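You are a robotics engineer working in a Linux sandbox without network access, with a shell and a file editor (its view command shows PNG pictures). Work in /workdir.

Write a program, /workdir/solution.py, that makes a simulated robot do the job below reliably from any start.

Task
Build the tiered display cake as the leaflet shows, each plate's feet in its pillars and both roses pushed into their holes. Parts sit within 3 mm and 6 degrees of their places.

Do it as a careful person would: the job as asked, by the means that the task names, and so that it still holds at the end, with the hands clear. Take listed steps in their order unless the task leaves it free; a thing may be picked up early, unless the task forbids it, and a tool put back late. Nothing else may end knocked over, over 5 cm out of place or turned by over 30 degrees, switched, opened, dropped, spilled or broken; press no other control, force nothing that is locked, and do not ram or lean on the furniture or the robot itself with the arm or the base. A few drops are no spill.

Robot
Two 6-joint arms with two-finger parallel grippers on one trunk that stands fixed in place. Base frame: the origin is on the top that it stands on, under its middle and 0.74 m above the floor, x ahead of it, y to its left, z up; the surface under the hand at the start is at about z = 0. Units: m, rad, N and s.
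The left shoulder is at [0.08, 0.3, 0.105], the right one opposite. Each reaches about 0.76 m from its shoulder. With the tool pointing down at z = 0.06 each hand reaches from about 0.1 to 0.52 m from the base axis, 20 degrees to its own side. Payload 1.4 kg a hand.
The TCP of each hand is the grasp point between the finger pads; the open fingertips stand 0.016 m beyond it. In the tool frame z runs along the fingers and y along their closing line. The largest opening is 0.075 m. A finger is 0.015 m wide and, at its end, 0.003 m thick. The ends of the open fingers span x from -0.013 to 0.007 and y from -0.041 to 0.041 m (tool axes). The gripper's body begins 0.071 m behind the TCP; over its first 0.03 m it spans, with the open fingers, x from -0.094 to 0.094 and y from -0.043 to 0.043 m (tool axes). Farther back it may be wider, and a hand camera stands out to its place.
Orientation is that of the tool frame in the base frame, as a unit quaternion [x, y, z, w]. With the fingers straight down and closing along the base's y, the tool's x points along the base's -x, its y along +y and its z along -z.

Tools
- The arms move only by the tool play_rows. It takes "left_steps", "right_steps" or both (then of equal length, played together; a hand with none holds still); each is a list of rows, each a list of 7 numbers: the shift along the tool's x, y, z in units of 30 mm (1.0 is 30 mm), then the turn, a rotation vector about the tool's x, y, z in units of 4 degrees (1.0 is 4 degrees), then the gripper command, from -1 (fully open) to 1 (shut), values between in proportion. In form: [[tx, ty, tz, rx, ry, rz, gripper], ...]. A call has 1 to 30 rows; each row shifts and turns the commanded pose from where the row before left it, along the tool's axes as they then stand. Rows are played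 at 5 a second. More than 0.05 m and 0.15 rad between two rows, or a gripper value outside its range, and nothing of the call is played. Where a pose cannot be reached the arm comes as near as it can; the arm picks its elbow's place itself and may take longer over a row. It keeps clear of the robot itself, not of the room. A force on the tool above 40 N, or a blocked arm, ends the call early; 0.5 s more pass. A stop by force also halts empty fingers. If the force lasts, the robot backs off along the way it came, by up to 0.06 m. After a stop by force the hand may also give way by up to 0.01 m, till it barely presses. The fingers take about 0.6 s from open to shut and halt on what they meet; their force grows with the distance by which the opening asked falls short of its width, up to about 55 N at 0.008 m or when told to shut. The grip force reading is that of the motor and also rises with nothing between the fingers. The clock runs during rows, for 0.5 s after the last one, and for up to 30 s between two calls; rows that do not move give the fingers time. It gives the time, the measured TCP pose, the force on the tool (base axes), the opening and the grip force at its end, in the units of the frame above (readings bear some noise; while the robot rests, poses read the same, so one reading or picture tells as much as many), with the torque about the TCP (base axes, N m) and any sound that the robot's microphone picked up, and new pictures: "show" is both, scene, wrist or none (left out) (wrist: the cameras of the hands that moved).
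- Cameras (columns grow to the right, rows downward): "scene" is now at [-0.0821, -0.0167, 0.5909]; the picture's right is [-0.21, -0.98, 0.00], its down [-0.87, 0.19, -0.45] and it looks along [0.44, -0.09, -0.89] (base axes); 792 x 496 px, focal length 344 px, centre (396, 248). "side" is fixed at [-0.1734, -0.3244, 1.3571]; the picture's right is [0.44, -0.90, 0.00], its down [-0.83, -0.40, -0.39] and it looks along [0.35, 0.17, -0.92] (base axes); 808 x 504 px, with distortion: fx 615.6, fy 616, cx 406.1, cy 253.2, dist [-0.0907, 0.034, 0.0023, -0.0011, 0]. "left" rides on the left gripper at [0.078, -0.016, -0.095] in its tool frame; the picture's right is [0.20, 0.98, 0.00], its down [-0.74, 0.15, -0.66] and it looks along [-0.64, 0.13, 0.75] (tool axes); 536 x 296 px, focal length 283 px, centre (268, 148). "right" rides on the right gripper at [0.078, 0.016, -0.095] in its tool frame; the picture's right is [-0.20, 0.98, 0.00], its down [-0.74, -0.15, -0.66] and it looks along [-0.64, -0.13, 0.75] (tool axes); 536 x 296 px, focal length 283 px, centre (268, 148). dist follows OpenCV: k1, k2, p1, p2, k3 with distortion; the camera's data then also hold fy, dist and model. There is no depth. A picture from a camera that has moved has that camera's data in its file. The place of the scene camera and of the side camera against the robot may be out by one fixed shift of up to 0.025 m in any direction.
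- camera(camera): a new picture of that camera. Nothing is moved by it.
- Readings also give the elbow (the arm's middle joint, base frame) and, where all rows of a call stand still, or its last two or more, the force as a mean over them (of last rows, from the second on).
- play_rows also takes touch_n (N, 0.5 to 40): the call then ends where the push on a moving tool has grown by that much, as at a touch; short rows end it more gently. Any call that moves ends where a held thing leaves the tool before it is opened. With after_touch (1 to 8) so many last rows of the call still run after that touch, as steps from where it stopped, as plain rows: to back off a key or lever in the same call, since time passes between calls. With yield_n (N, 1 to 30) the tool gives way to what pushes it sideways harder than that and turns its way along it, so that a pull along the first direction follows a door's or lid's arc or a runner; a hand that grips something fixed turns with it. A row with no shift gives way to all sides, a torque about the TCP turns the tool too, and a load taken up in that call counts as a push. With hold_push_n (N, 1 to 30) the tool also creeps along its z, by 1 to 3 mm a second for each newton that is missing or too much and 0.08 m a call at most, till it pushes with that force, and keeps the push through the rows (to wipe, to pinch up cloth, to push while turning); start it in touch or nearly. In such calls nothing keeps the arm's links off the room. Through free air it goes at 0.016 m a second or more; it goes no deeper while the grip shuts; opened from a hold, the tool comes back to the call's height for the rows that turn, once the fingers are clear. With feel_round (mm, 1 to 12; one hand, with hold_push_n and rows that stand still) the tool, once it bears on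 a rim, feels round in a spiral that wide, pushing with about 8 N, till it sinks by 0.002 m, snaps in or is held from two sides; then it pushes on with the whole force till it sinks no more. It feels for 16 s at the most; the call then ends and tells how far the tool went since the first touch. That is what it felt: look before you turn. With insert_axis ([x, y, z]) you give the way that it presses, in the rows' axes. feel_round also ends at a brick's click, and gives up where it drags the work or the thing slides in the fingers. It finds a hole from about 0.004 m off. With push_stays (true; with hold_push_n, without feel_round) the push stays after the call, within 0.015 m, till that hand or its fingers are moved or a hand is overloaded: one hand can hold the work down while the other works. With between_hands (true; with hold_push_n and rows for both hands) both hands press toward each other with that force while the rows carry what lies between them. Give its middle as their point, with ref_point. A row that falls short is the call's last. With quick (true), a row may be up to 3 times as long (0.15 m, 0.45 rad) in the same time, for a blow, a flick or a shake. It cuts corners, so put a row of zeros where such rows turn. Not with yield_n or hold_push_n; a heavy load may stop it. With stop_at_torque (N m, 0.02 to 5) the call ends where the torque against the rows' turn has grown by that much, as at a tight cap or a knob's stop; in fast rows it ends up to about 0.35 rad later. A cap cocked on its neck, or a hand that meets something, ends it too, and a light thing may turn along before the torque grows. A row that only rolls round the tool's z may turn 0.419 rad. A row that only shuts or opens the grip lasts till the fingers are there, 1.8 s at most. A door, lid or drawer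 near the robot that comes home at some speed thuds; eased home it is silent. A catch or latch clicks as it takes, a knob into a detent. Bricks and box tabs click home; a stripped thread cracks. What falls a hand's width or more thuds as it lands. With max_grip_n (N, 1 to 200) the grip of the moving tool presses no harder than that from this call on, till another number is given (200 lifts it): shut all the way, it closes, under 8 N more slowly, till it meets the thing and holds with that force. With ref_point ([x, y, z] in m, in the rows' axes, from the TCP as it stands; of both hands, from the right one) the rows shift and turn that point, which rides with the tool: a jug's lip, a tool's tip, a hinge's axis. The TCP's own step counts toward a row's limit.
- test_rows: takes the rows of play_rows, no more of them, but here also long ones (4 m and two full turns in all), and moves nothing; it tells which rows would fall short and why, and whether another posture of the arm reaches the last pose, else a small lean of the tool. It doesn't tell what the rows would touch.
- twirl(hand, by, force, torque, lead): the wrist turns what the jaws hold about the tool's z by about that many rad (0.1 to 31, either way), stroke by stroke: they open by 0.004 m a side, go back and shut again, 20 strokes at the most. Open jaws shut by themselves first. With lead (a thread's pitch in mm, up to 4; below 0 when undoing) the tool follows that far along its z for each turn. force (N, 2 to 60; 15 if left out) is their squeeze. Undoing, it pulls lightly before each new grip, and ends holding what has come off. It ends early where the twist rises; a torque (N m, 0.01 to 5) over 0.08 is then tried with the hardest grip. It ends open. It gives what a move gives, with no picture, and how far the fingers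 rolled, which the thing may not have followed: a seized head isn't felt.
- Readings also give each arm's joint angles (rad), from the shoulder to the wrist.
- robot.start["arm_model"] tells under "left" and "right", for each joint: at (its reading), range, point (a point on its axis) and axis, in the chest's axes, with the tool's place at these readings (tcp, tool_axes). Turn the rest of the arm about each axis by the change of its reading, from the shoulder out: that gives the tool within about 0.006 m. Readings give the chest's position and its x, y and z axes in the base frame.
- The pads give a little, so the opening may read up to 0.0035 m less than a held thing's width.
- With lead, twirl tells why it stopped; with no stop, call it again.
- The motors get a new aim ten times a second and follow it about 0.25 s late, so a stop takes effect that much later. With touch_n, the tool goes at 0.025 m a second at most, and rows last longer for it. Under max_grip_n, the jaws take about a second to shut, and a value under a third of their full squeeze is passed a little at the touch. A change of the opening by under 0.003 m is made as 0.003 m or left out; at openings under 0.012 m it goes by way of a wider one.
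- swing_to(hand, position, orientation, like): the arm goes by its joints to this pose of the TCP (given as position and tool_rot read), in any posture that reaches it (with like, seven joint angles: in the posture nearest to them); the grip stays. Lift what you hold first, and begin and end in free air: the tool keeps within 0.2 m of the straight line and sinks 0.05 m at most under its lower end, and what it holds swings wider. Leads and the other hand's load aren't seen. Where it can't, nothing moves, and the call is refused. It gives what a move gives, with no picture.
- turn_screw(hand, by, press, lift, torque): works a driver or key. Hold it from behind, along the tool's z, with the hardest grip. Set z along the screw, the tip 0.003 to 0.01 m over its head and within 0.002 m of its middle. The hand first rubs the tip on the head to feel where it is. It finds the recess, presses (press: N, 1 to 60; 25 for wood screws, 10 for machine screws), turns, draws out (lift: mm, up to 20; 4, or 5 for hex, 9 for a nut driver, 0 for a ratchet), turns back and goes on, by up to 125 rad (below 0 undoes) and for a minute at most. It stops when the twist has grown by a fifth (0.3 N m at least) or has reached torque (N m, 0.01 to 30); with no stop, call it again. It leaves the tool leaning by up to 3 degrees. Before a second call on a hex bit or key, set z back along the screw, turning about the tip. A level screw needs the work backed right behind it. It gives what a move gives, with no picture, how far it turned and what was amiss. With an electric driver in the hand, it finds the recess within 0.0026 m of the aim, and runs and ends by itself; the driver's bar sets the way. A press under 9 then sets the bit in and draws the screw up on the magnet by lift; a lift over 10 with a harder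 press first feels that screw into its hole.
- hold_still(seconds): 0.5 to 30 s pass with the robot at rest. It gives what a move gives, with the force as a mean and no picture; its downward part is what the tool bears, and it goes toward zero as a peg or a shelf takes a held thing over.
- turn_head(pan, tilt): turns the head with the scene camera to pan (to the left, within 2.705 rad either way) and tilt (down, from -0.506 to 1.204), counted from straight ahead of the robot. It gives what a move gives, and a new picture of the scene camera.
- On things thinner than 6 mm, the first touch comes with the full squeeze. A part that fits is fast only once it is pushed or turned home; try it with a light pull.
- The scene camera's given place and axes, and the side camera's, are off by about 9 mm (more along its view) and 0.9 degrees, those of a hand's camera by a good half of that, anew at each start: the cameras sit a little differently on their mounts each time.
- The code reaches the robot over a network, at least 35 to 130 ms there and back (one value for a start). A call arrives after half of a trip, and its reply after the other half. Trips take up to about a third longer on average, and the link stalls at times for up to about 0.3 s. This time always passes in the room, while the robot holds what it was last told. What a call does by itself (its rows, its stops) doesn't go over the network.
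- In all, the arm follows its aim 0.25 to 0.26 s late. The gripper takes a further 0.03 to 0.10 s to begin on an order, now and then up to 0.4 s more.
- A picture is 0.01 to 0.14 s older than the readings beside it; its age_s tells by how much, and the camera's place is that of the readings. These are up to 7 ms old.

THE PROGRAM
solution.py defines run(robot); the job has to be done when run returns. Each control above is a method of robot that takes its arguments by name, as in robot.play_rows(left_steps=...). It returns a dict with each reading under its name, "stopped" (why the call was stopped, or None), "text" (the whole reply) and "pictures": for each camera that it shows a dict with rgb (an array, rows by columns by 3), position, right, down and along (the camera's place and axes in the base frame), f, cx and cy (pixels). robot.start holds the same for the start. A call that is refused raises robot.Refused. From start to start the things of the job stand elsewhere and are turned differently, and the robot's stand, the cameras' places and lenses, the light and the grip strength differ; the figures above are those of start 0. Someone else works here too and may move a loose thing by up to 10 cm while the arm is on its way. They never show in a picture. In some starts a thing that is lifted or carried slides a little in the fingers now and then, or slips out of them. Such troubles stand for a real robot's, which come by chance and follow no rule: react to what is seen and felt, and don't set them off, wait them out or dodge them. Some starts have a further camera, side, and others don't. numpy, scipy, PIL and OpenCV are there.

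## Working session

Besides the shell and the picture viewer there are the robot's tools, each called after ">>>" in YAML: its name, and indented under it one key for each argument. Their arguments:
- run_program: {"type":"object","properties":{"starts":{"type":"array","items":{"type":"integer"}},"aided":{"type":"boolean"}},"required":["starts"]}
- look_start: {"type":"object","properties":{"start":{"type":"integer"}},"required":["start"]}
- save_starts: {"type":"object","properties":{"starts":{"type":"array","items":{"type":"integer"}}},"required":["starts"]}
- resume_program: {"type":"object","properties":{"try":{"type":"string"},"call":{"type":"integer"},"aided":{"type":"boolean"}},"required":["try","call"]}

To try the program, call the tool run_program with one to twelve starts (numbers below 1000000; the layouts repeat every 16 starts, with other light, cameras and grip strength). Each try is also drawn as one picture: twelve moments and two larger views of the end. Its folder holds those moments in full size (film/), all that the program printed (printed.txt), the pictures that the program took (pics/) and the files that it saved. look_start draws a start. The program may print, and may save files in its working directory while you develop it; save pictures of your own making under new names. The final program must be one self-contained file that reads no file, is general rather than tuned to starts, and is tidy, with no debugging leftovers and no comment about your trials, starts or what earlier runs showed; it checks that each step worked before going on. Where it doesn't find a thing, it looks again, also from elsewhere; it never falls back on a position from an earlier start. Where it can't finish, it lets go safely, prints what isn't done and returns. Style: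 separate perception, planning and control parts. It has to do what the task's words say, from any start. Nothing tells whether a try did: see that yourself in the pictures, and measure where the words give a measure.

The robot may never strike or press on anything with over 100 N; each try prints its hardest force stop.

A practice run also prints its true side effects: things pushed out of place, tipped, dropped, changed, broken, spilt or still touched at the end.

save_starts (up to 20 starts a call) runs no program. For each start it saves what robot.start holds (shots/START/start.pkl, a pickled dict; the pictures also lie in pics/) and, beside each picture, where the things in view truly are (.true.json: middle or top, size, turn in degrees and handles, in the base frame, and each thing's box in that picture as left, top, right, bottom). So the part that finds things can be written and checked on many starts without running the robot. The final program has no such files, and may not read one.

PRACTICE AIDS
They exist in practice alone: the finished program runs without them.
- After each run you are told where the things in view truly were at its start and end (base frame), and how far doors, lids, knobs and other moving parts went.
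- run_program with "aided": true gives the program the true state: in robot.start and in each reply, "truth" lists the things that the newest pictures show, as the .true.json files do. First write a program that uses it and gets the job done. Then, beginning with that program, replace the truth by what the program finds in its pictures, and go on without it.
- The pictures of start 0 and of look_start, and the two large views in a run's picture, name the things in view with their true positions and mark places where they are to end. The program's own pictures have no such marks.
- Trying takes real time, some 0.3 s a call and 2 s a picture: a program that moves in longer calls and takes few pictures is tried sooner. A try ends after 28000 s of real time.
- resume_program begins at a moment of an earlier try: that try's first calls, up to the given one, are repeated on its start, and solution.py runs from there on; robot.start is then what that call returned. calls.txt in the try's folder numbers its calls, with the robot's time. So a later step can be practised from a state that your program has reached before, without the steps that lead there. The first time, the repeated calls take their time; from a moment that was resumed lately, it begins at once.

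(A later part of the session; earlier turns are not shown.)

```bash
cd /workdir && cat src/a_geometry* src/f_space*
```

```text
"""Builds the tiered display cake with a two-armed robot.

The file has five parts: geometry (the robot's and the parts' shapes), perception,
planning, control, and the job itself, which follows the leaflet's steps.
"""
from collections import Counter
from contextlib import suppress
from copy import copy
from dataclasses import dataclass, replace
from functools import cached_property

import cv2
import numpy as np
from scipy import ndimage
from scipy.optimize import least_squares
from scipy.spatial.transform import Rotation

# ======================================================================================
# Geometry
# ======================================================================================

DEG = np.pi / 180
MM = 1e-3
UP = np.array([0.0, 0.0, 1.0])
HANDS = ("left", "right")


def norm(v):
    return np.linalg.norm(v, axis=-1)


def unit(v):
    v = np.asarray(v, float)
    return v / np.maximum(norm(v), 1e-12)[..., None]


def wrap(angle, period=2 * np.pi):
    return (angle + period / 2) % period - period / 2


def rot(vector):
    return cv2.Rodrigues(np.asarray(vector, float))[0]


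def rotvec(matrix):
    return Rotation.from_matrix(matrix).as_rotvec()


def turn(axis, angle):
    """Rotation matrices about a coordinate axis (0, 1 or 2) for any array of angles."""
    angle = np.asarray(angle, float)
    i, j = (axis + 1) % 3, (axis + 2) % 3
    out = np.zeros(angle.shape + (3, 3))
    out[..., axis, axis] = 1
    out[..., i, i] = out[..., j, j] = np.cos(angle)
    out[..., j, i] = np.sin(angle)
    out[..., i, j] = -np.sin(angle)
    return out


def pose(rotation=np.eye(3), position=(0.0, 0.0, 0.0)):
    rotation, position = np.asarray(rotation, float), np.asarray(position, float)
    out = np.zeros(np.broadcast_shapes(rotation.shape[:-2], position.shape[:-1]) + (4, 4))
    out[..., :3, :3], out[..., :3, 3], out[..., 3, 3] = rotation, position, 1
    return out


def shift(vector):
    return pose(position=vector)


def inverse(frame):
    back = np.swapaxes(frame[..., :3, :3], -1, -2)
    return pose(back, -(back @ frame[..., :3, 3:])[..., 0])


def apply(frame, points):
    return points @ np.swapaxes(frame[..., :3, :3], -1, -2) + frame[..., None, :3, 3]


def nudge(frame, step):
    """The frame shifted and turned about its own origin by a 6-vector in outer axes."""
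    return pose(rot(step[3:6]) @ frame[:3, :3], frame[:3, 3] + step[:3])


def gap(start, goal):
    """The 6-vector that nudges one frame onto another."""
    turned = rotvec(goal[..., :3, :3] @ np.swapaxes(start[..., :3, :3], -1, -2))
    return np.concatenate([goal[..., :3, 3] - start[..., :3, 3], turned], -1)


def axis_frame(axis, origin):
    """A frame whose z is the axis and whose y is level."""
    axis = unit(axis)
    azimuth, tilt = np.arctan2(axis[..., 1], axis[..., 0]), np.arccos(np.clip(axis[..., 2], -1, 1))
    return pose(turn(2, azimuth) @ turn(1, tilt), origin)


def levelled(frame, height):
    return pose(turn(2, np.arctan2(frame[1, 0], frame[0, 0])), [*frame[:2, 3], height])


def nearest_turn(frame, other):
    """Of a frame's four quarter turns about its z, the one that is most like another frame."""
    return min(frame @ pose(turn(2, np.arange(4) * np.pi / 2)), key=lambda turned: norm(gap(other, turned)[3:]))


def ring(radius, height, angles):
    return np.stack(np.broadcast_arrays(radius * np.cos(angles), radius * np.sin(angles), height), -1)


def grid(*axes):
    """Every combination of the given values, as one flat array for each axis."""
    return [a.ravel() for a in np.meshgrid(*axes, indexing="ij")]


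class ArmModel:
    """Kinematics and bulk of one arm, with the corrections that calibration finds."""

    LOW = np.array([-2.58, -1.535, 0.035, -1.535, -1.535, -2.059])
    HIGH = np.array([2.58, 2.059, 3.054, 1.535, 1.535, 2.059])
    SHOULDER = np.array([0.02, 0.0, 0.0])
    UPPER = np.array([0.0, 0.0, 0.264])
    FORE = np.array([0.245, 0.0, 0.06])
    LINK = np.array([0.074, 0.0, 0.0])
    TOOL = pose([[0, 0, 1], [0, 1, 0], [-1, 0, 0]], [0.1663, 0.0, -0.044])
    # For each moving link: its centre of mass, its mass, and how many joints carry it.
    MASSES = [((0, 0, 0.132), 1.4, 2), ((0.12, 0, 0.055), 1.0, 3), ((0.05, 0, 0.05), 0.45, 4), ((-0.04, 0, -0.125), 1.0, 6)]
    # Spheres (x, z, radius in mm) that fill one finger, in tool axes.
    FINGER = MM * np.array(
        [(-2, 14.5, 1.5), (3, 14.5, 1.5), (-7, 8, 1.7), (0, 9, 1.7), (6, 9, 1.7), (-14, 0, 2.5), (-5, 0, 2.5), (5, 0, 2.5)]
        + [(x, -12, 3) for x in (-24, -10, 4)] + [(x, -24, 4.5) for x in (-34, -22, -10, 3)]
        + [(x, -38, 7) for x in (-46, -30, -15, 0)] + [(x, -59, 11) for x in (-84, -64, -44, -23, -2)])

    def __init__(self, hand):
        self.side = 1 if hand == "left" else -1
        self.base = shift([0.06, 0.3 * self.side, 0.105])
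        self.offsets, self.softness = np.zeros(6), np.ones(3)
        self.mount, self.skew = np.eye(4), np.eye(4)
        self.shunned = []
        lens_y = -17 * self.side
        body = [(x, y, -79, 13) for x in (-81, -56, -31, -6) for y in (-29, 0, 29)]
        body += [(-44, 0, z, 31) for z in (-115, -140, -165, -190)]
        body += [(x, lens_y * (x + 44) / 130, -122, 8) for x in (-5, 12, 29, 46, 63)]
        body += [(87, lens_y + y, -108, 18) for y in (-11, 11)]
        links = [[(0, 0, -70, 48), (10, 0, -10, 62)],
                 [(0, 0, z, 42) for z in (55, 100, 145, 190)] + [(0, 0, 255, 54)],
                 [(25, 0, 45, 48)] + [(x, 0, 60, 35) for x in (80, 120, 160, 200)] + [(245, 0, 60, 42)],
                 [(35, 0, 15, 36), (74, 0, 66, 41)], body]
        self.links = [MM * np.array(spheres, float) for spheres in links]
        self.radii = np.concatenate([s[:, 3] for s in self.links] + [self.FINGER[:, 2]] * 2)
        self.group = np.repeat(np.arange(6), [len(s) for s in self.links] + [2 * len(self.FINGER)])
        self.round = (self.group < 5) & ~np.isclose(self.radii, 13 * MM)

    def frames(self, q):
        q = np.asarray(q)
        waist = self.base @ pose(turn(2, q[..., 0]))
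        upper = waist @ pose(turn(1, q[..., 1]), self.SHOULDER)
        fore = upper @ pose(turn(1, q[..., 2] - np.pi / 2), self.UPPER)
        link = fore @ pose(turn(1, q[..., 3]), self.FORE)
        tool = link @ pose(turn(2, q[..., 4]) @ turn(0, q[..., 5]), self.LINK) @ self.TOOL
        return waist, upper, fore, link, tool

    def tool(self, q):
        return self.frames(q)[-1]

    def solve(self, tool):
        """Joint angles that put the tool at the given poses; NaN where out of reach."""
        wrist = inverse(self.base) @ tool @ inverse(self.TOOL)
        x, y, z = np.moveaxis(wrist[..., :3, 3], -1, 0)
        waist = np.arctan2(y, x)
        rest = turn(2, -waist) @ wrist[..., :3, :3]
        yaw = np.arcsin(np.clip(rest[..., 1, 0], -1, 1))
        pitch = np.arctan2(-rest[..., 2, 0], rest[..., 0, 0])
        rest = turn(2, -yaw) @ turn(1, -pitch) @ rest
        roll = np.arctan2(rest[..., 2, 1], rest[..., 1, 1])
        out = np.hypot(x, y) - self.SHOULDER[0] - self.LINK[0] * np.cos(pitch)
        high = z + self.LINK[0] * np.sin(pitch)
        a, b = norm(self.UPPER), norm(self.FORE)
        cosine = (out ** 2 + high ** 2 - a * a - b * b) / (2 * a * b)
        bend = np.arccos(np.where(np.abs(cosine) < 1, cosine, np.nan))
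        shoulder = np.arctan2(out, high) - np.arctan2(b * np.sin(bend), a + b * np.cos(bend))
        elbow = bend + np.arctan2(self.FORE[2], self.FORE[0])
        return np.stack([waist, shoulder, elbow, wrap(pitch - shoulder - elbow + np.pi / 2), yaw, roll], -1)

    def motors(self, read_pose):
        return self.solve(self.skew @ read_pose)

    def as_read(self, q):
        """The pose that the robot itself would give for a posture."""
        return inverse(self.skew) @ self.tool(q - self.offsets)

    def slack(self, q):
        """How far (rad) a posture is from the joints' limits, from singular ones and from those that proved blocked."""
        read = self.as_read(q)
        versions = np.array([q, q - self.offsets, self.solve(read)])
        room = np.minimum(np.minimum(versions - self.LOW, self.HIGH - versions).min(-1), versions[..., 2] - 0.5).min(0)
        wrist = (inverse(self.base) @ read @ inverse(self.TOOL))[..., :2, 3]
        room = np.minimum(room, 3 * ((wrist * ring(1, 0, q[..., 0])[..., :2]).sum(-1) - 0.085))
        for posture in self.shunned:
            room = np.minimum(room, 0.045 + 0.5 * norm(q - posture) ** 2)
        return np.nan_to_num(room, nan=-1.0)

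    def torques(self, q, point, force):
        """The joint torques with which the tool exerts a force at a point."""
        waist, upper, fore, link, tool = self.frames(q)
        wrist = tool @ inverse(self.TOOL)
        joints = zip((waist, upper, fore, link, link @ shift(self.LINK), wrist), (2, 1, 1, 1, 2, 0))
        return np.stack([(np.cross(point - frame[..., :3, 3], force) * frame[..., :3, axis]).sum(-1)
                         for frame, axis in joints], -1)

    def true_joints(self, motors):
        """Where the links are, given the motors' angles: they sag, and rest on one side of the gears' play."""
        weight = sum(self.torques(motors, apply(frame, np.array([centre]))[..., 0, :], -9.8 * mass * UP) * (np.arange(6) < joints)
                     for frame, (centre, mass, joints) in zip(self.frames(motors)[1:], self.MASSES))
        sag = weight * np.repeat(self.softness[:2] * [0.0008, 0.004], 3)
        play = 0.0025 * self.softness[2] * np.tanh(weight / [1e3, 0.3, 0.3, 0.05, 0.05, 0.05])
        return motors + self.offsets + sag + play

    def fingertips(self, width):
        """The corners of the fingers that the hand's camera sees as their ends."""
        return np.array([(7.4 * MM, s * (width / 2 + 0.9 * MM) - 0.4 * MM * self.side, 11.3 * MM) for s in (1, -1)])

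    def finger_centres(self, width):
        x, z, radius = self.FINGER.T
        return np.concatenate([np.c_[x, s * (width / 2 + radius), z] for s in (1, -1)])

    @staticmethod
    def hand_solids(width):
        """Both fingers and the gripper's body as planes (n, d), inside where n.p < d."""
        half = width / 2
        fingers = [[(0, -s, 0, -half - 0.0008), (1, 0, 0, 0.008), (0, 0, 1, 0.0155), (0, 0, -1, 0.07),
                    (-1, 0, 0.9, 0.02), (0, s, 0.3, half + 0.008)] for s in (1, -1)]
        body = [(1, 0, 0, 0.012), (-1, 0, 0, 0.096), (0, 1, 0, 0.045), (0, -1, 0, 0.045),
                (0, 0, 1, -0.062), (0, 0, -1, 0.094)]
        return np.array(fingers + [body])

    def spheres(self, q, width):
        frames = self.frames(q)
        parts = [apply(frame, link[:, :3]) for frame, link in zip(frames, self.links)]
        return np.concatenate(parts + [apply(frames[-1], self.finger_centres(width))], -2)


# ======================================================================================
# Planning
# ======================================================================================

WIDEST = 0.075
POLE = [Thing(drum(50, 0, 75), shift([0.0, 0.0, 0.0])), Thing(drum(30, 0, 600), shift([-0.02, 0.0, 0.0])),
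        Thing(drum(70, 0, 600), shift([-0.085, 0.0, 0.0])), Thing(drum(110, 500, 700), shift([-0.06, 0.0, 0.0]))]
ARM_FEET = [Thing(Board((100, 220, 80), VAGUE), shift([0.05, y, 0.0])) for y in (0.3, -0.3)]


class Space:
    """All that one arm, with a given opening and load, has to keep clear of."""

    # The gap wanted at close work by the base, upper arm, forearm, wrist, hand, fingers and load.
    WANTED = MM * np.array([1, 22, 22, 20, 12, 5, 5])
    FARTHEST = 0.68

    def __init__(self, model, things, other_arm, width=WIDEST, load=None, floor=0.0):
        self.model, self.things, self.other_arm = model, list(things) + POLE + ARM_FEET, other_arm
        self.width, self.load, self.floor = width, load, floor
        self.radii, self.group = model.radii, model.group
        if load:
            self.radii = np.r_[self.radii, load.shape.spheres[1]]
            self.group = np.r_[self.group, np.full(len(load.shape.spheres[1]), 6)]

    def spheres(self, q):
        centres = self.model.spheres(q, self.width)
        if not self.load:
            return centres
        return np.concatenate([centres, apply(self.model.tool(q), self.load.at(self.load.shape.spheres[0]))], -2)

    def gaps(self, q):
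        """For each posture, the gap between each sphere of the arm and what is nearest to it."""
        centres = self.spheres(np.atleast_2d(q))
        gaps = np.minimum(centres[..., 2] + 3.5 * MM * (self.group == 5), self.FARTHEST - centres[..., 0])
        for thing in self.things:
            close = ((centres - thing.centre) ** 2).sum(-1) < (thing.shape.reach + self.radii + 0.03) ** 2
            close &= self.group > (thing in ARM_FEET)
            if close.any():
                gaps[close] = np.minimum(gaps[close], thing.shape.distance(thing.local(centres[close])))
        own = self.group < 2
        for which, others, radii in [(self.group > 2, centres[:, own], self.radii[own]),
                                     *([(self.group > 0, *self.other_arm)] if self.other_arm else [])]:
            gaps[:, which] = np.minimum(gaps[:, which], (distances(centres[:, which], others) - radii).min(-1))
        # The robot keeps a wide and uncertain berth round the arms' feet, so gaps to those count for less.
        feet = np.min([foot.shape.distance(foot.local(centres)) for foot in ARM_FEET], 0) - self.radii
        feet = np.where((self.group > 1) & (self.group < 6), np.maximum(feet - 14 * MM, 0.25 * feet), 1.0)
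        return np.where(self.group > 0, np.minimum(gaps - self.radii, feet), 1.0)

    def crowded(self, q):
        """Whether the other arm would be in the way of work in this posture."""
        return (distances(self.spheres(q), self.other_arm[0]) - self.other_arm[1] - self.radii[:, None]).min() < 0.06

    def room(self, q, wanted=None):
        """For each posture, the tightest gap as a share of the gap wanted; below 0 if out of reach."""
        q = np.atleast_2d(q)
        wanted = self.WANTED[self.group] if wanted is None else wanted
        room = np.full(len(q), -9.0)
        usable = np.flatnonzero(self.model.slack(q) > 0.03)
        for first in range(0, len(usable), 200):
            some = usable[first:first + 200]
            room[some] = (self.gaps(q[some]) / wanted).min(1)
        return room

    def route(self, start, goal, margin=0.022):
        """Corners of a way through joint space that stays clear and above the floor, or None (RRT-connect).

        Near its ends the way may be as tight as they are.
        """
        ends = np.array([start, goal])
        end_gaps, end_centres, least_slack = self.gaps(ends), self.spheres(ends), min(self.model.slack(ends).min() - 0.02, 0.02)

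        def free(a, b):
            q = np.linspace(a, b, 2 + int(np.abs(b - a).max() / 0.035))
            centres = self.spheres(q)
            gone = norm(centres - end_centres[:, None])
            lowest = np.minimum((end_centres[:, None, :, 2] - 3 * MM + 0.15 * gone).min(0), self.floor + self.radii)
            return ((centres[..., 2] >= lowest)[:, self.group > 2].all() and self.model.slack(q).min() > least_slack
                    and (self.gaps(q) >= np.minimum((end_gaps[:, None] - 2 * MM + 0.1 * gone).min(0), margin)).all())

        if free(start, goal):
            return [goal]
        random, trees = np.random.default_rng(len(self.model.shunned)), [[[start]], [[goal]]]
        for attempt in range(1500):
            grown, other = trees[attempt % 2], trees[1 - attempt % 2]
            target = np.clip(start + random.random() * (goal - start) + random.normal(0, 0.3 + attempt / 500, 6),
                             self.model.LOW + [0.1, 0.1, 0.6, 0.1, 0.1, 0.1], self.model.HIGH - 0.1)
            branch = min(grown, key=lambda way: norm(way[-1] - target))
            corner = branch[-1] + (target - branch[-1]) * min(1.0, random.uniform(0.1, 0.7) / norm(target - branch[-1]))
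            if not free(branch[-1], corner):
                continue
            grown.append(branch + [corner])
            rest = min(other, key=lambda way: norm(way[-1] - corner))
            if free(corner, rest[-1]):
                way = (grown[-1] + rest[::-1])[::1 if attempt % 2 == 0 else -1]
                corners, at = [], 0
                while at < len(way) - 1:
                    at = next(n for n in range(len(way) - 1, at, -1) if n == at + 1 or free(way[at], way[n]))
                    corners.append(way[at])
                return corners
        return None


def parked(model):
    """The posture in which an arm waits while the other one works."""
    return model.solve(pose(turn(2, 0.3 * model.side) @ turn(1, 135 * DEG), [0.28, 0.39 * model.side, 0.27]))


def bulk_of(model, q, width=WIDEST, load=None, drops=(0.0,)):
    """Centres and radii of the spheres that the other arm has to keep out of, also as this one sinks by the drops."""
    space = Space(model, [], None, width, load)
    radii = space.radii + MM * np.array([6, 12, 12, 12, 12, 0, 0])[space.group]
    return np.concatenate([space.spheres(q) - drop * UP for drop in drops]), np.tile(radii, len(drops))


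def distances(a, b):
    """Distances between all points of a and all points of b."""
    squares = (a ** 2).sum(-1)[..., None] + (b ** 2).sum(-1)[..., None, :] - 2 * a @ np.swapaxes(b, -1, -2)
    return np.sqrt(np.maximum(squares, 0))


def effort(q, start):
    return norm((q - start) * [1, 1, 1, 0.6, 0.6, 0.4])


def viewpoints(space, target, ranges, elevations, margin=0.025, asides=(0,)):
    """Postures in which the hand's camera has the target ahead of the fingers, and its poses there."""
    azimuth, elevation, distance, roll, aside = grid(np.arange(0, 360, 20) * DEG, np.array(elevations) * DEG, ranges,
                                                     np.arange(0, 360, 30) * DEG, np.array(asides) * DEG)
    outward = ring(np.cos(elevation), np.sin(elevation), azimuth)
    cameras = axis_frame(-outward, target + distance[:, None] * outward) @ pose(turn(2, roll) @ turn(1, aside) @ turn(0, -9 * DEG))
    q = space.model.solve(cameras @ inverse(space.model.mount))
    good = (space.room(q, margin) > 1) & (space.model.slack(q) > 0.08)
    good[good] = (space.spheres(q[good])[..., 2] - space.radii)[:, space.group > 2].min(1) > space.floor
    return q[good], cameras[good]


def varied(postures, count, start):
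    """Some postures that differ as much as they can, in an order that keeps the ways short."""
    chosen = list(postures[np.argsort(effort(postures, start))[:1]])
    while len(chosen) < min(count, len(postures)):
        chosen.append(postures[np.argmax(effort(postures[:, None], np.array(chosen)).min(1))])
    while chosen:
        start = chosen.pop(int(np.argmin(effort(np.array(chosen), start))))
        yield start
```

```bash
cd /workdir && cp -r src /workdir/dev/src_036 && cat dev/dbg.py dev/plantest.py && grep -n "def ramp" -A4 src/*.py
```

```text
import pickle, time, traceback, os, re
np.set_printoptions(precision=4, suppress=True, linewidth=220)
_N = [0]; RIG = []; TRUTH = []
def _fmt(a):
    if isinstance(a, (float, np.floating)): return '%.3g' % a
    if isinstance(a, Thing): return '<%s %s tilt %.1f az %.0f s %.2f>' % (a.name, a.centre, np.degrees(np.arccos(np.clip(a.axis[2], -1, 1))), np.degrees(np.arctan2(a.axis[1], a.axis[0])), a.score)
    if isinstance(a, list): return '[' + ' '.join(map(_fmt, a)) + ']'
    return str(a)
SHAPES = lambda: {k: v for k, v in globals().items() if isinstance(v, Shape)} | {'S0':STANDS[MIDDLE],'S1':STANDS[TOP],'B0':BRACKETS[MIDDLE],'B1':BRACKETS[TOP],'B2':BRACKETS[RACK]}
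def _pack(t): return (next((k for k, v in SHAPES().items() if v is t.shape), None), t.frame, t.name, t.score)
def note(*a, view=None, things=(), others=()):
    tag = ''
    for v in ([] if view is None else view if isinstance(view, list) else [view]):
        _N[0] += 1; tag += ' #%d' % _N[0]
        with open('views.pkl', 'ab') as f:
            pickle.dump(dict(n=_N[0], png=cv2.imencode('.png', v.rgb)[1], q=v.q, widths=v.widths, tag=str(a[0]), call=v.call, cam=v.cam, frame=v.frame, f=v.focal, middle=v.middle, balance=v.balance, bulk=v.bulk.__dict__, truth=v.truth, things=[_pack(t) for t in things if t], others=[_pack(t) for t in others]), f)
    with open('log.txt', 'a') as f: print('c%d' % RIG[0].calls, *map(_fmt, a), tag, file=f)
class Counted:
    def __init__(s, robot): s.r = robot; s.calls = 0; s.start = robot.start; s.Refused = robot.Refused; s.truth = robot.start.get('truth'); RIG[:] = [s]; [s.start.setdefault('pictures', {}).update(robot.camera(camera=c)['pictures']) for c in ('left', 'right', 'scene') if c not in s.start.get('pictures', {})]
    def __getattr__(s, n):
        def call(**k):
            s.calls += 1; o = getattr(s.r, n)(**k); s.last = o
            if n == 'camera': s.truth = o.get('truth')
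            extra = [l for l in o['text'].split('\n') if re.search(r'sound|click|thud|short|keeps clear|crack', l) and 'pillar' not in l]
            if o.get('stopped') or extra: note('!!', n, o.get('stopped'), extra)
            return o
        return call
_look = Rig.look
def look(self, arm=None):
    v = _look(self, arm); v.call = RIG[0].calls; v.cam = arm.hand if arm else 'scene'; v.truth = RIG[0].truth; v.q = [a.q for a in self.arms]; v.widths = [a.width for a in self.arms]; return v
Rig.look = look
def true_near(p):
    T = RIG[0].truth or []
    t = min(T, key=lambda t: norm(p - np.array(t['centre'])), default=None)
    return t and 'TRUE %s %s tilt %s yaw %s' % (t['name'], t['centre'], t['tilt'], t['yaw'])
_play = Arm.play
def play(self, corners, *a, **k):
    try: _play(self, corners, *a, **k)
    finally:
        with open('trace.txt', 'a') as f: print('c%d' % RIG[0].calls, self.hand, traceback.extract_stack(limit=2)[0].name, (self.tool[:3, 3] * 1e3).round(1), 'lead', (gap(self.tool, self.model.tool(self.aim)) * ([1e3] * 3 + [57.3] * 3)).round(1), 'q', np.degrees(self.q).round(0), np.degrees(self.aim - self.q).round(1), 'F', self.read('wrist_force'), 'w', self.width, file=f)
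Arm.play = play
class _P(pickle.Pickler):
    def persistent_id(s, o):
        if isinstance(o, Shape): return next((k for k, v in SHAPES().items() if v is o), None)
        if isinstance(o, np.ndarray) and o.shape == (296, 536, 3): return '*pic'
        if isinstance(o, Counted): return '*robot'
        if isinstance(o, View): return '*none' if not any(o is t[0] for t in s.tips.values()) else None
        if isinstance(o, type) and globals().get(o.__name__) is o: return o.__name__
class _U(pickle.Unpickler):
    def persistent_load(s, k): return RIG[0] if k == '*robot' else np.zeros((296, 536, 3), 'uint8') if k == '*pic' else None if k == '*none' else SHAPES().get(k) or globals()[k]
def checkpoint(bench, *more):
    for v, _, _ in bench.calibration.tips.values():
        for k in ('colour', 'hue', 'contrast', 'likeness', 'rgb', 'truth'): v.__dict__.pop(k, None)
    with open('state_%04d.pkl' % RIG[0].calls, 'wb') as f: p = _P(f); p.tips = bench.calibration.tips; p.dump((RIG[0].calls, bench, *more))
    note('checkpoint', *more)
def restore(bench, steps):
    if 'STATE' not in globals(): return bench, steps
    import io, base64
    RIG[0].calls, bench, done, *more = _U(io.BytesIO(base64.b64decode(STATE))).load(); bench.rig.take(RIG[0].start)
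    return bench, steps[done:]
exec(open('/workdir/dev/lib.py').read())
def lean(T): return np.degrees(np.arccos(-T[2,2]))
for s in map(int,sys.argv[2:]):
    th,loose=layout(s); things=list(th.values())+loose; B=th[BOTTOM].frame; M=B@shift(UP*(BOTTOM.top+TALL.top)); T=M@shift(UP*(MIDDLE.top+SHORT.top))
    steps=[('pink rose',B@shift(BOTTOM.holes[4]))]+[('tall pillar',B@shift(BOTTOM.holes[i])) for i in (3,0,2,1)]+[('middle cake tier',M)]+[('short pillar',M@shift(MIDDLE.holes[i])) for i in (3,0,2,1)]+[('top cake tier',T),('red rose',T@shift(TOP.holes[0]))]
    print('layout',s,B[1,3])
    for name,seat in steps:
        part=next((p for p in things if p.name==name),None)
        if not part: print('  missing',name); continue
        things.remove(part); t=time.process_time()
        if sys.argv[1] in name+'*':
            sf=lambda hand,width,load=None,ignored=(): Space(ARMS[hand],things,bulk_of(ARMS[other_hand(hand)],parked(ARMS[other_hand(hand)])),width,load)
            D=Delivery(part.shape,seat,sf); m=D.picking(part); out='  %-12s %s '%(name[:12],part.centre[:2]); f=part.frame
            if m: out+='pick %s %.1f lean %.0f'%(m.hand,m.cost,lean(m.tool))+(' az %.0f b %.0f'%(np.degrees(np.arctan2(m.tool[1,2],m.tool[0,2])),np.degrees(np.arctan2(*(inverse(m.tool)@f)[[0,2],3])))if D.is_tier else '')
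            for k in range(4):
                if not m: out+=' FAIL'; break
                load=Thing(part.shape,inverse(m.tool)@f); m=D.onward(m.hand,load)
                if m and m.offer is None: out+=' | seat %s %.1f lean %.0f'%(m.hand,m.cost,lean(m.tool)); break
                if m: f=m.offer@load.frame; out+=' | over %.1f at %s yy %.1f zz %.1f'%(m.cost,f[:3,3].round(2),m.tool[:3,1]@m.offer[:3,1],m.tool[:3,2]@m.offer[:3,2])+(' b %.0f'%np.degrees(np.arctan2(*(inverse(m.tool)@f)[[0,2],3]))if D.is_tier else '')
            print(out,'%.1fs'%(time.process_time()-t))
        things.append(Thing(part.shape,seat))
src/c_view.py:7:def ramp(x, low, high):
src/c_view.py-8-    return np.clip((x - low) / (high - low), 0, 1)
src/c_view.py-9-
src/c_view.py-10-
src/c_view.py-11-class Bulk:
```

```bash
cd /workdir && cat src/b_shapes* src/c_view*
```

```text
# What a surface looks like. OPEN is whatever lies behind a thing, VAGUE has no one colour.
OPEN, WHITE, CREAM, GOLD, RIM, RIBBON, PETAL, LEAF, DARK, WOOD, MARBLE, SHADE, VAGUE = range(13)
PALE = [WHITE, CREAM, MARBLE]


class Shape:
    """What a rigid body offers: cast (rays), lines (candidate edges) and distance (to points)."""

    def edges(self, eye, spacing):
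        """Points where the material changes as seen from the eye, the direction across
        each edge, and the materials before and beyond it."""
        points, tangents = self.lines(eye, spacing)
        across = unit(np.cross(points - eye, tangents))
        before, beyond = (self.cast(eye, unit(points + side * 6e-5 * across - eye))[1] for side in (-1, 1))
        flip = before == OPEN
        across[flip], before[flip], beyond[flip] = -across[flip], beyond[flip], OPEN
        keep = (before != beyond) & (before != VAGUE) & (beyond != VAGUE)
        return points[keep], across[keep], before[keep], beyond[keep]


class Board(Shape):
    """A box that stands on its frame's origin; sizes in mm."""

    def __init__(self, size, material):
        self.half, self.material = MM * np.array(size) / 2, material
        self.middle, self.top, self.reach = UP * self.half, 2 * self.half[2], norm(self.half)

    def cast(self, eye, rays):
        near_side = (self.middle - np.sign(rays) * self.half - eye) / (rays + 1e-12)
        far_side = (self.middle + np.sign(rays) * self.half - eye) / (rays + 1e-12)
        hit = (near_side.max(1) < far_side.min(1)) & (near_side.max(1) > 0)
        return np.where(hit, near_side.max(1), np.inf), np.where(hit, self.material, OPEN)

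    def lines(self, eye, spacing):
        points, tangents = [], []
        for axis, half in enumerate(self.half):
            steps = np.linspace(-1, 1, 2 + int(min(2 * half / spacing, 40)))[1:-1]
            points.append(np.roll(np.c_[tuple(grid(steps, [-1, 1], [-1, 1]))], axis, 1))
            tangents.append(np.tile(np.eye(3)[axis], (len(points[-1]), 1)))
        return np.concatenate(points) * self.half + self.middle, np.concatenate(tangents)

    def distance(self, points):
        return box_distance(np.abs(points - self.middle) - self.half)


class Turned(Shape):
    """A solid of revolution, with holes let into its top and feet set under it.

    A profile lists (radius, height, material of the stretch up to here) in mm, from the
    bottom upward. Height 0 is the face that the part rests on once it is seated.
    """

    def __init__(self, profile, holes=(), feet=()):
        self.profile = MM * np.array(profile, float)[:, :2]
        self.radius, self.top = self.profile.max(0)
        self.material = profile[int(np.argmax(self.profile[:, 1]))][2]
        self.holes = np.array([(x * MM, y * MM, self.top) for x, y, _ in holes]).reshape(-1, 3)
        self.feet = np.array([(x * MM, y * MM, 0.0) for x, y in feet]).reshape(-1, 3)
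        self.mouths = np.array([(bore + 1.5) * MM for _, _, bore in holes])
        turned = [(np.zeros(3), profile)]
        turned += [(at, [(bore + 1.5, 0, CREAM), (bore, -1.5, CREAM), (bore, -14, DARK), (0, -14, DARK)])
                   for at, (_, _, bore) in zip(self.holes, holes)]
        turned += [(at, [(0, -7, DARK), (2.3, -7, DARK), (3.7, -4, DARK), (3.7, 0, DARK)]) for at in self.feet]
        cones = np.array([(*(at + UP * z0 * MM), r0 * MM, (r1 - r0) * MM, (z1 - z0 or 0.02) * MM, material, n)
                          for n, (at, points) in enumerate(turned)
                          for (r0, z0, _), (r1, z1, material) in zip(points, points[1:])])
        self.origins, (self.start, self.flare, self.rise) = cones[:, :3], cones[:, 3:6].T
        self.materials, self.pierced = cones[:, 6].astype(int), cones[:, 7] == 0
        self.bottom = self.origins[:, 2].min()
        self.middle = UP * (self.top + self.bottom) / 2
        self.reach = np.hypot(self.radius, (self.top - self.bottom) / 2)

    def cast(self, eye, rays):
        origin, slope = eye - self.origins, self.flare / self.rise
        radius = self.start + slope * origin[:, 2]
        climb = rays[:, 2:] * slope
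        a = (rays[:, :2] ** 2).sum(1, keepdims=True) - climb ** 2
        b = rays[:, :2] @ origin[:, :2].T - radius * climb
        root = b * b - a * ((origin[:, :2] ** 2).sum(1) - radius ** 2)
        distance = (-b - np.sign(self.rise) * np.sqrt(np.abs(root))) / (a + 1e-30)
        share = (origin[:, 2] + distance * rays[:, 2:]) / self.rise
        distance[(root < 0) | (share < -1e-3) | (share > 1 + 1e-3) | (distance < 0)] = np.inf
        if len(self.holes) and eye[2] > self.top:
            on_top = eye + rays * (self.top - eye[2]) / np.minimum(rays[:, 2:], -1e-9)
            through = (norm(on_top[:, None] - self.holes) < 0.997 * self.mouths).any(1)
            distance[np.ix_(through, self.pierced)] = np.inf
        nearest = distance.min(1)
        return nearest, np.where(np.isfinite(nearest), self.materials[distance.argmin(1)], OPEN)

    def lines(self, eye, spacing):
        counts = np.where(self.start > 0, np.clip(2 * np.pi * self.start / spacing, 10, 110), 0).astype(int)
        cone = np.repeat(np.arange(len(counts)), counts)
        angle = 2 * np.pi * (np.arange(len(cone)) + 0.3) / counts[cone]
        points = [self.origins[cone] + ring(self.start[cone], 0, angle)]
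        tangents = [ring(1, 0, angle + np.pi / 2)]
        origin = eye - self.origins
        cosine = (self.start + self.flare / self.rise * origin[:, 2]) / (norm(origin[:, :2]) + 1e-9)
        counts = np.where(np.abs(cosine) < 1, np.hypot(self.flare, self.rise) / spacing + 0.6, 0).astype(int)
        cone = np.repeat(np.arange(len(counts)), counts)
        share = (np.arange(len(cone)) % counts[cone] + 0.5) / counts[cone]
        for side in (1, -1):
            angle = np.arctan2(origin[cone, 1], origin[cone, 0]) + side * np.arccos(cosine[cone])
            along = ring(self.flare[cone], self.rise[cone], angle)
            points.append(self.origins[cone] + ring(self.start[cone], 0, angle) + share[:, None] * along)
            tangents.append(along)
        return np.concatenate(points), np.concatenate(tangents)

    def distance(self, points):
        walls = self.rise > 1.2 * MM
        offset, half = points[..., None, :] - self.origins[walls], self.rise[walls] / 2
        radius = (self.start + self.flare / 2 + np.abs(self.flare) / 4)[walls]
        beyond = np.stack([norm(offset[..., :2]) - radius, np.abs(offset[..., 2] - half) - half], -1)
        return box_distance(beyond).min(-1)

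    @cached_property
    def spheres(self):
        """Centres and radii of spheres that stand for the part while it is carried."""
        if self.radius < 0.03:
            heights = np.linspace(self.bottom + 2 * MM, self.top - 0.6 * self.radius, 8)
            centres = heights[:, None] * UP
            return centres, np.minimum(self.radius, 0.55 * (heights - self.bottom))
        angles, cake = np.arange(0, 360, 12) * DEG, self.profile[-2, 0] + 3 * MM
        layers = [(ring(self.radius - 2 * MM, 2 * MM, angles), 2.5 * MM), (self.feet - 3 * MM * UP, 4 * MM),
                  (ring(cake - 15 * MM, self.top - 16 * MM, angles[::3]), 19 * MM)]
        return np.concatenate([c for c, _ in layers]), np.concatenate([np.full(len(c), r) for c, r in layers])


def box_distance(beyond):
    return norm(np.maximum(beyond, 0)) + np.minimum(beyond.max(-1), 0)


def square(half):
    return [(half, half), (-half, half), (-half, -half), (half, -half)]


def drum(radius, bottom, top):
    return Turned([(0, bottom, VAGUE), (radius, bottom, VAGUE), (radius, top, VAGUE), (0, top, VAGUE)])


def pillar_shape(collar, shaft, peg, height):
    return Turned([(0, -13, WHITE), (peg - 1.5, -13, WHITE), (peg, -9, WHITE), (peg, 0, WHITE), (collar, 0, WHITE),
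                   (collar, 3, WHITE), (shaft, 6, WHITE), (shaft, height - 10, WHITE), (collar, height - 10, WHITE),
                   (collar, height - 7.5, WHITE), (collar, height - 4.5, GOLD), (collar, height, WHITE),
                   (5.5, height, WHITE), (4, height - 2.5, WHITE), (4, height - 11, DARK), (0, height - 11, DARK)])


def tier_shape(plate, thick, cake, ribbon, height, holes, feet=()):
    face, edge = (GOLD, RIM) if feet else (MARBLE, MARBLE)
    return Turned([(0, 0, SHADE), (plate, 0, SHADE), (plate, thick, edge), (cake + 2.5, thick, face),
                   (cake + 2.5, thick + 3, VAGUE), (cake, thick + 5, VAGUE), (cake, ribbon, RIBBON),
                   (cake, height - 3, CREAM), (cake - 1, height - 1, CREAM), (cake - 3, height, CREAM),
                   (0, height, CREAM)], holes, feet)


TALL = pillar_shape(11, 8, 4, 50)
SHORT = pillar_shape(9, 6.8, 3.7, 40)
ROSE = Turned([(0, -13, WHITE), (1.4, -13, WHITE), (2.8, -9, WHITE), (2.8, 0, WHITE), (10, 0, LEAF), (12, 3, LEAF),
               (13.2, 3, PETAL), (15.2, 8, PETAL), (16.5, 17, PETAL), (12, 21.5, PETAL), (4, 24.5, PETAL), (0, 24.5, PETAL)])
BOTTOM = tier_shape(115, 10, 95, 27, 64, [(x, y, 4.7) for x, y in square(36.8)] + [(0, 0, 3.2)])
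MIDDLE = tier_shape(78, 4, 61.9, 19.7, 48, [(x, y, 3.8) for x, y in square(21.9)], square(36.8))
TOP = tier_shape(55, 4, 39, 19.7, 42, [(0, 0, 3.3)], square(21.9))
TIER_NAMES = {BOTTOM: "bottom tier", MIDDLE: "middle tier", TOP: "top tier"}
STAND_HEIGHT = 42 * MM
STANDS = {MIDDLE: drum(57, -42, -7), TOP: drum(38, -42, -7)}
WEIGHTS = {MIDDLE: 2.8, TOP: 1.2}
RACK = Board((106, 258, 20), WOOD)
BRACKETS = {MIDDLE: Board((22, 164, 7), VAGUE), TOP: Board((22, 124, 7), VAGUE), RACK: Board((154, 24, 7), VAGUE)}
# The heights of the faces on which a stray part may come to lie.
FACES = {RACK: [RACK.top], **{tier: [tier.profile[2, 1], tier.top] for tier in (BOTTOM, MIDDLE, TOP)}}
LEAFLET, LEAFLET_LEAN = Board((3, 420, 305), WHITE), 30 * DEG


@dataclass(eq=False)
class Thing:
    """A body where it was last seen, and how plainly the pictures showed it there."""
    shape: Shape
    frame: np.ndarray
    name: str = ""
    score: float = 0.0
    marks: tuple = ()    # for each view, how plainly it showed each edge point
    covariance: np.ndarray = None

    @property
    def support(self):
        """How much of the pictures this pose explains, beyond what chance would."""
        return sum((marks - 0.15).sum() for marks in self.marks)

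    @property
    def scores(self):
        """The score in each view; NaN where little of the thing was in sight."""
        return np.array([marks.mean() if len(marks) > 20 else np.nan for marks in self.marks])

    @property
    def axis(self):
        return self.frame[:3, 2]

    @property
    def centre(self):
        return self.at(self.shape.middle)

    def at(self, points):
        return points @ self.frame[:3, :3].T + self.frame[:3, 3]

    def local(self, points):
        return (points - self.frame[:3, 3]) @ self.frame[:3, :3]

    def moved(self, motion):
        return replace(self, frame=motion @ self.frame)

    def cast(self, eye, rays):
        return self.shape.cast(self.local(eye), rays @ self.frame[:3, :3])


# ======================================================================================
# Perception
# ======================================================================================

def ramp(x, low, high):
    return np.clip((x - low) / (high - low), 0, 1)


class Bulk:
    """The robot's own body as something that blocks the view."""

    def __init__(self, postures):
        """postures: an (ArmModel, joints, finger opening) for each arm."""
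        self.centres = np.concatenate([arm.spheres(q, width)[arm.round] for arm, q, width in postures])
        self.radii = np.concatenate([arm.radii[arm.round] for arm, _, _ in postures])
        self.hands = [(inverse(arm.tool(q)), arm.hand_solids(width)) for arm, q, width in postures]

    def hides(self, eye, points):
        rays, towards = unit(points - eye), self.centres - eye
        along = rays @ towards.T
        hidden = (((towards ** 2).sum(1) - along ** 2 < self.radii ** 2) & (along > 1.5 * self.radii)
                  & (along < norm(points - eye)[:, None])).any(1)
        for back, solids in self.hands:
            speed = np.einsum("spk,nk->nsp", solids[..., :3], (points - eye) @ back[:3, :3].T) + 1e-12
            crossing = (solids[..., 3] - solids[..., :3] @ apply(back, eye[None])[0]) / speed
            enter, leave = np.where(speed < 0, crossing, 0).max(2), np.where(speed > 0, crossing, 1).min(2)
            hidden |= (enter < leave).any(1)
        return hidden


class View:
    """One picture, the camera that took it, and how like each material its pixels are."""

    def __init__(self, picture, frame, bulk, balance=(0.0, 0.0)):
        self.rgb, self.frame, self.bulk, self.balance = picture["rgb"], frame, bulk, balance
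        self.focal = picture["f"]
        self.middle = np.array([picture["cx"], picture["cy"]]) - 0.5
        self.size = np.array(self.rgb.shape[1::-1])
        self.slack = 0.02 * MM

    def placed(self, frame, slack=0.02 * MM):
        """The same picture from a corrected camera pose; slack is how far it may still misplace things."""
        view = copy(self)
        view.frame, view.slack = frame, slack
        return view

    def doubted(self, slack=1 * MM):
        return self.placed(self.frame, slack)

    @property
    def eye(self):
        return self.frame[:3, 3]

    def project(self, points):
        local = (points - self.eye) @ self.frame[:3, :3]
        return self.focal * local[..., :2] / np.maximum(local[..., 2:], 1e-3) + self.middle

    def rays(self, pixels):
        flat = (np.asarray(pixels, float) - self.middle) / self.focal
        return unit(np.concatenate([flat, np.ones_like(flat[..., :1])], -1)) @ self.frame[:3, :3].T

    def on_level(self, pixels, height):
        rays = self.rays(pixels)
        return self.eye + rays * (height - self.eye[2]) / np.minimum(rays[..., 2:], -1e-3)

    def pixel_size(self, point):
        return max((point - self.eye) @ self.frame[:3, 2], 0.02) / self.focal

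    def shows(self, points, things=(), border=4):
        """Which points are in the picture and hidden by neither the robot nor the things."""
        pixels = self.project(points)
        seen = ((pixels > border) & (pixels < self.size - 1 - border)).all(1) & ~self.bulk.hides(self.eye, points)
        rays, distance = unit(points - self.eye), norm(points - self.eye)
        for thing in things:
            near = seen & (norm(np.cross(thing.centre - self.eye, rays)) < thing.shape.reach)
            if near.any():
                seen[near] = thing.cast(self.eye, rays[near])[0] > distance[near] - 1 * MM
        return seen

    @cached_property
    def colour(self):
        return cv2.GaussianBlur(self.rgb.astype(np.float32), (0, 0), 0.7)

    @cached_property
    def hue(self):
        """Tint (green to red, the same in light and shade) and warmth (blue to yellow)."""
        red, green, blue = np.log(self.colour + 4).transpose(2, 0, 1)
        return red - 1.5 * green + 0.5 * blue - self.balance[0], green - blue - self.balance[1]

    def table_balance(self):
        """This camera's colour cast, judged by the table top, which fills most of a view."""
        tint, warmth = self.hue
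        table = (warmth < 0.42) & (self.colour[..., 1] > 50)
        table &= tint < np.percentile(tint[table], 20) + 0.07
        return float(np.median(tint[table])) + 0.22, float(np.median(warmth[table])) - 0.26

    @cached_property
    def contrast(self):
        """Brightness and two colour differences, weighted so that colour edges count too."""
        return cv2.transform(self.colour, np.array([[0.33, 0.34, 0.33], [2.0, -3.0, 1.0], [0.4, 0.4, -0.8]]))

    @cached_property
    def likeness(self):
        tint, warmth = self.hue
        light = self.colour.max(2)
        around = cv2.blur(cv2.dilate(light, np.ones((21, 21), np.uint8)), (9, 9))
        maps = np.zeros((VAGUE,) + light.shape, np.float32)
        untinted = ramp(tint, -0.15, -0.07) * ramp(tint, 0.26, 0.14) * ramp(light, 35, 75)
        maps[PALE] = np.maximum(untinted * ramp(warmth, 0.56, 0.4), ramp(self.colour.min(2), 175, 205))
        maps[CREAM] = np.maximum(maps[CREAM], untinted * ramp(warmth, 0.7, 0.5))
        maps[[GOLD, RIM]] = ramp(warmth, 0.33, 0.52) * ramp(tint, 0.25, 0.1) * ramp(light, 25, 55)
        maps[[RIBBON, PETAL]] = ramp(tint, 0.15, 0.38) * ramp(warmth - 0.5 * tint, 0.4, 0.2)
        maps[DARK] = ramp(light / (around + 1), 0.8, 0.5)
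        maps[WOOD] = ramp(warmth, 0.35, 0.5) * ramp(tint, 0.0, 0.08)
        maps[LEAF] = (1 - maps[PETAL]) * (1 - maps[WHITE])
        maps[SHADE] = 0.7
        return maps

    def like(self, materials, pixels):
        column, row = np.moveaxis(np.clip(np.rint(pixels).astype(int), 0, self.size - 1), -1, 0)
        return self.likeness[materials, row, column]


class Outline:
    """The edges that a thing should show in a view."""

    def __init__(self, thing, view, others=(), spacing=3.0):
        size = view.pixel_size(thing.centre)
        points, across, before, beyond = thing.shape.edges(thing.local(view.eye), spacing * size)
        points, across = apply(thing.frame, points), across @ thing.frame[:3, :3].T
        seen = view.shows(points, others)
        self.view, self.share = view, seen.sum() / max(len(seen), 1)
        self.points, self.before, self.beyond = points[seen], before[seen], beyond[seen]
        self.pixels = view.project(self.points)
        self.ragged = (self.before == PETAL) & (self.beyond == OPEN)
        self.stands_out = np.ones(len(self.points))
        rays, pale = unit(self.points - view.eye), np.isin(self.before, PALE)
        for other in others:
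            ahead = pale & (norm(np.cross(other.centre - view.eye, rays)) < other.shape.reach)
            if ahead.any():
                self.stands_out[ahead] *= ~np.isin(other.cast(view.eye, rays[ahead])[1], PALE)
        self.normals = unit(across[seen] @ view.frame[:3, :2])

    def agreement(self, pixels, step=1.6):
        """How well the colours on both sides suit each edge, were it at these pixels."""
        aside, before, beyond = step * self.normals[:, None], self.before[:, None], self.beyond[:, None]
        outside = self.view.like(np.where(beyond == OPEN, before, beyond), pixels + aside)
        return self.view.like(before, pixels - aside) * np.where(beyond == OPEN, 1 - 0.7 * outside * self.stands_out[:, None], outside)

    def best_shift(self, reach, stride=2):
        """The shift in the picture at which the colours agree best, and how well they do."""
        steps = stride * np.arange(-(reach // stride), reach // stride + 1)
        shifts = np.c_[tuple(grid(steps, steps))]
        scores = self.agreement(self.pixels[:, None] + shifts, max(1.6, stride)).mean(0)
        best = np.argmax(scores - 0.02 * (norm(shifts) / reach) ** 2)
        return shifts[best], scores[best]

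    def measure(self, reach):
        """For each edge, how far along its normal the picture has it, and how plainly."""
        offsets = np.arange(-reach - 1, reach + 1.01, 0.5)
        pixels = self.pixels[:, None] + offsets[:, None] * self.normals[:, None]
        along = (self.normals[:, ::-1] * [1, -1])[:, None]
        colours = sum(cv2.remap(self.view.contrast, (pixels + side * along).astype(np.float32), None,
                                cv2.INTER_CUBIC, borderMode=cv2.BORDER_REPLICATE) for side in (-0.7, 0.7)) / 2
        slope = norm(np.gradient(colours, 0.5, axis=1))
        left, middle, right = slope[:, :-2], slope[:, 1:-1], slope[:, 2:]
        plain = middle ** 2 / (middle ** 2 + 7.0 ** 2) * (0.1 + 0.9 * self.agreement(pixels[:, 1:-1]))
        plain *= (middle >= left) & (middle > right)
        pick = np.arange(len(plain)), np.argmax(
            plain * middle ** 0.25 * np.exp(-0.5 * (offsets[1:-1] / reach) ** 2), 1)
        fine = np.clip((right - left)[pick] / (2 * (2 * middle - left - right)[pick] + 1e-6), -1, 1)
        return offsets[1:-1][pick[1]] + 0.5 * fine, plain[pick]


def near(frame, metres, radians, axes=np.eye(3)):
    """A belief that a pose is about this one, give or take so much along and about the axes."""
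    spread = np.r_[np.broadcast_to(metres, 3), np.broadcast_to(radians, 3)]
    return lambda other: (gap(frame, other).reshape(2, 3) @ axes).ravel() / spread


def slide(thing, view, reach, others=(), normal=UP):
    """The thing moved within a plane, by up to reach, to where its colours agree best."""
    outline = Outline(thing, view, others, spacing=5)
    if len(outline.points) < 8:
        return replace(thing, score=0.0)
    pixels = max(int(reach / view.pixel_size(thing.centre)), 2)
    moved, score = outline.best_shift(pixels, max(pixels // 12, 1 + (pixels > 4)))
    ray = view.rays(view.project(thing.centre) + moved)
    centre = view.eye + ray * ((thing.centre - view.eye) @ normal) / (ray @ normal)
    return replace(thing, frame=shift(centre - thing.centre) @ thing.frame, score=score)


def fit(thing, views, belief, others=(), reaches=(6, 4, 2.5, 2)):
    """Refines a thing's pose until its edges lie on those in the views.

    belief gives the scaled errors of a pose by what was known before. Each view may have faults: a shift,
    a widened outline and a wrong scale. The result's score tells how plainly the views show the thing there.
    """
    frame, faults = thing.frame, np.zeros((len(views), 4))
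    firmness = 1 / np.ravel([[view.slack / view.pixel_size(thing.centre)] * 2 + [0.1, 0.1 * MM / thing.shape.reach]
                             for view in views])
    for reach in reaches:
        rows, misses, plainness, spreads = [np.zeros((0, 6 + faults.size))], [[]], [[]], [[]]
        outlines = [Outline(replace(thing, frame=frame), view, others) for view in views]
        counts = [len(outline.points) for outline in outlines]
        for n, (view, outline) in enumerate(zip(views, outlines)):
            if not counts[n]:
                continue
            by_faults = np.zeros((len(outline.points),) + faults.shape)
            by_faults[:, n] = np.c_[outline.normals, outline.beyond == OPEN,
                                    ((outline.pixels - outline.pixels.mean(0)) * outline.normals).sum(1)]
            outline.pixels = outline.pixels + (by_faults[:, n] @ faults[n])[:, None] * outline.normals
            local = (outline.points - view.eye) @ view.frame[:3, :3]
            slope = np.c_[outline.normals, -(outline.normals * local[:, :2]).sum(1) / local[:, 2]]
            slope = view.focal * slope / local[:, 2:] @ view.frame[:3, :3].T
            rows.append(np.c_[slope, np.cross(outline.points - frame[:3, 3], slope), by_faults.reshape(len(slope), -1)])
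            miss, plain = outline.measure(reach)
            misses.append(miss)
            plainness.append(plain)
            spreads.append(0.7 + outline.ragged * 1.5 * MM / view.pixel_size(thing.centre))
        rows, misses, plainness, spreads = (np.concatenate(x) for x in (rows, misses, plainness, spreads))
        if len(rows) < 12:
            return replace(thing, score=0.0, marks=[np.zeros(0)] * len(views))
        doubt = belief(frame)
        doubt_rows = np.array([belief(nudge(frame, d)) - doubt for d in 1e-5 * np.eye(6)]).T / 1e-5
        known = np.diag(np.r_[np.ones(6), firmness ** 2])
        known[:6, :6] += doubt_rows.T @ doubt_rows
        pull = -np.r_[doubt_rows.T @ doubt, firmness ** 2 * faults.ravel()]
        left = misses
        for scale in reach * np.array([0.7, 0.4, 0.3]):
            weights = plainness / (1 + (left / scale) ** 2) / spreads ** 2
            information = rows.T @ (weights[:, None] * rows) + known
            step = np.linalg.solve(information, rows.T @ (weights * misses) + pull)
            left = misses - rows @ step
        frame, faults = nudge(frame, step[:6]), faults + step[6:].reshape(faults.shape)
    marks = plainness * np.exp(-0.5 * (left / 1.2) ** 2)
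    return replace(thing, frame=frame, score=float(marks.mean()), marks=np.split(marks, np.cumsum(counts)[:-1]),
                   covariance=np.linalg.inv(information)[:6, :6])
```

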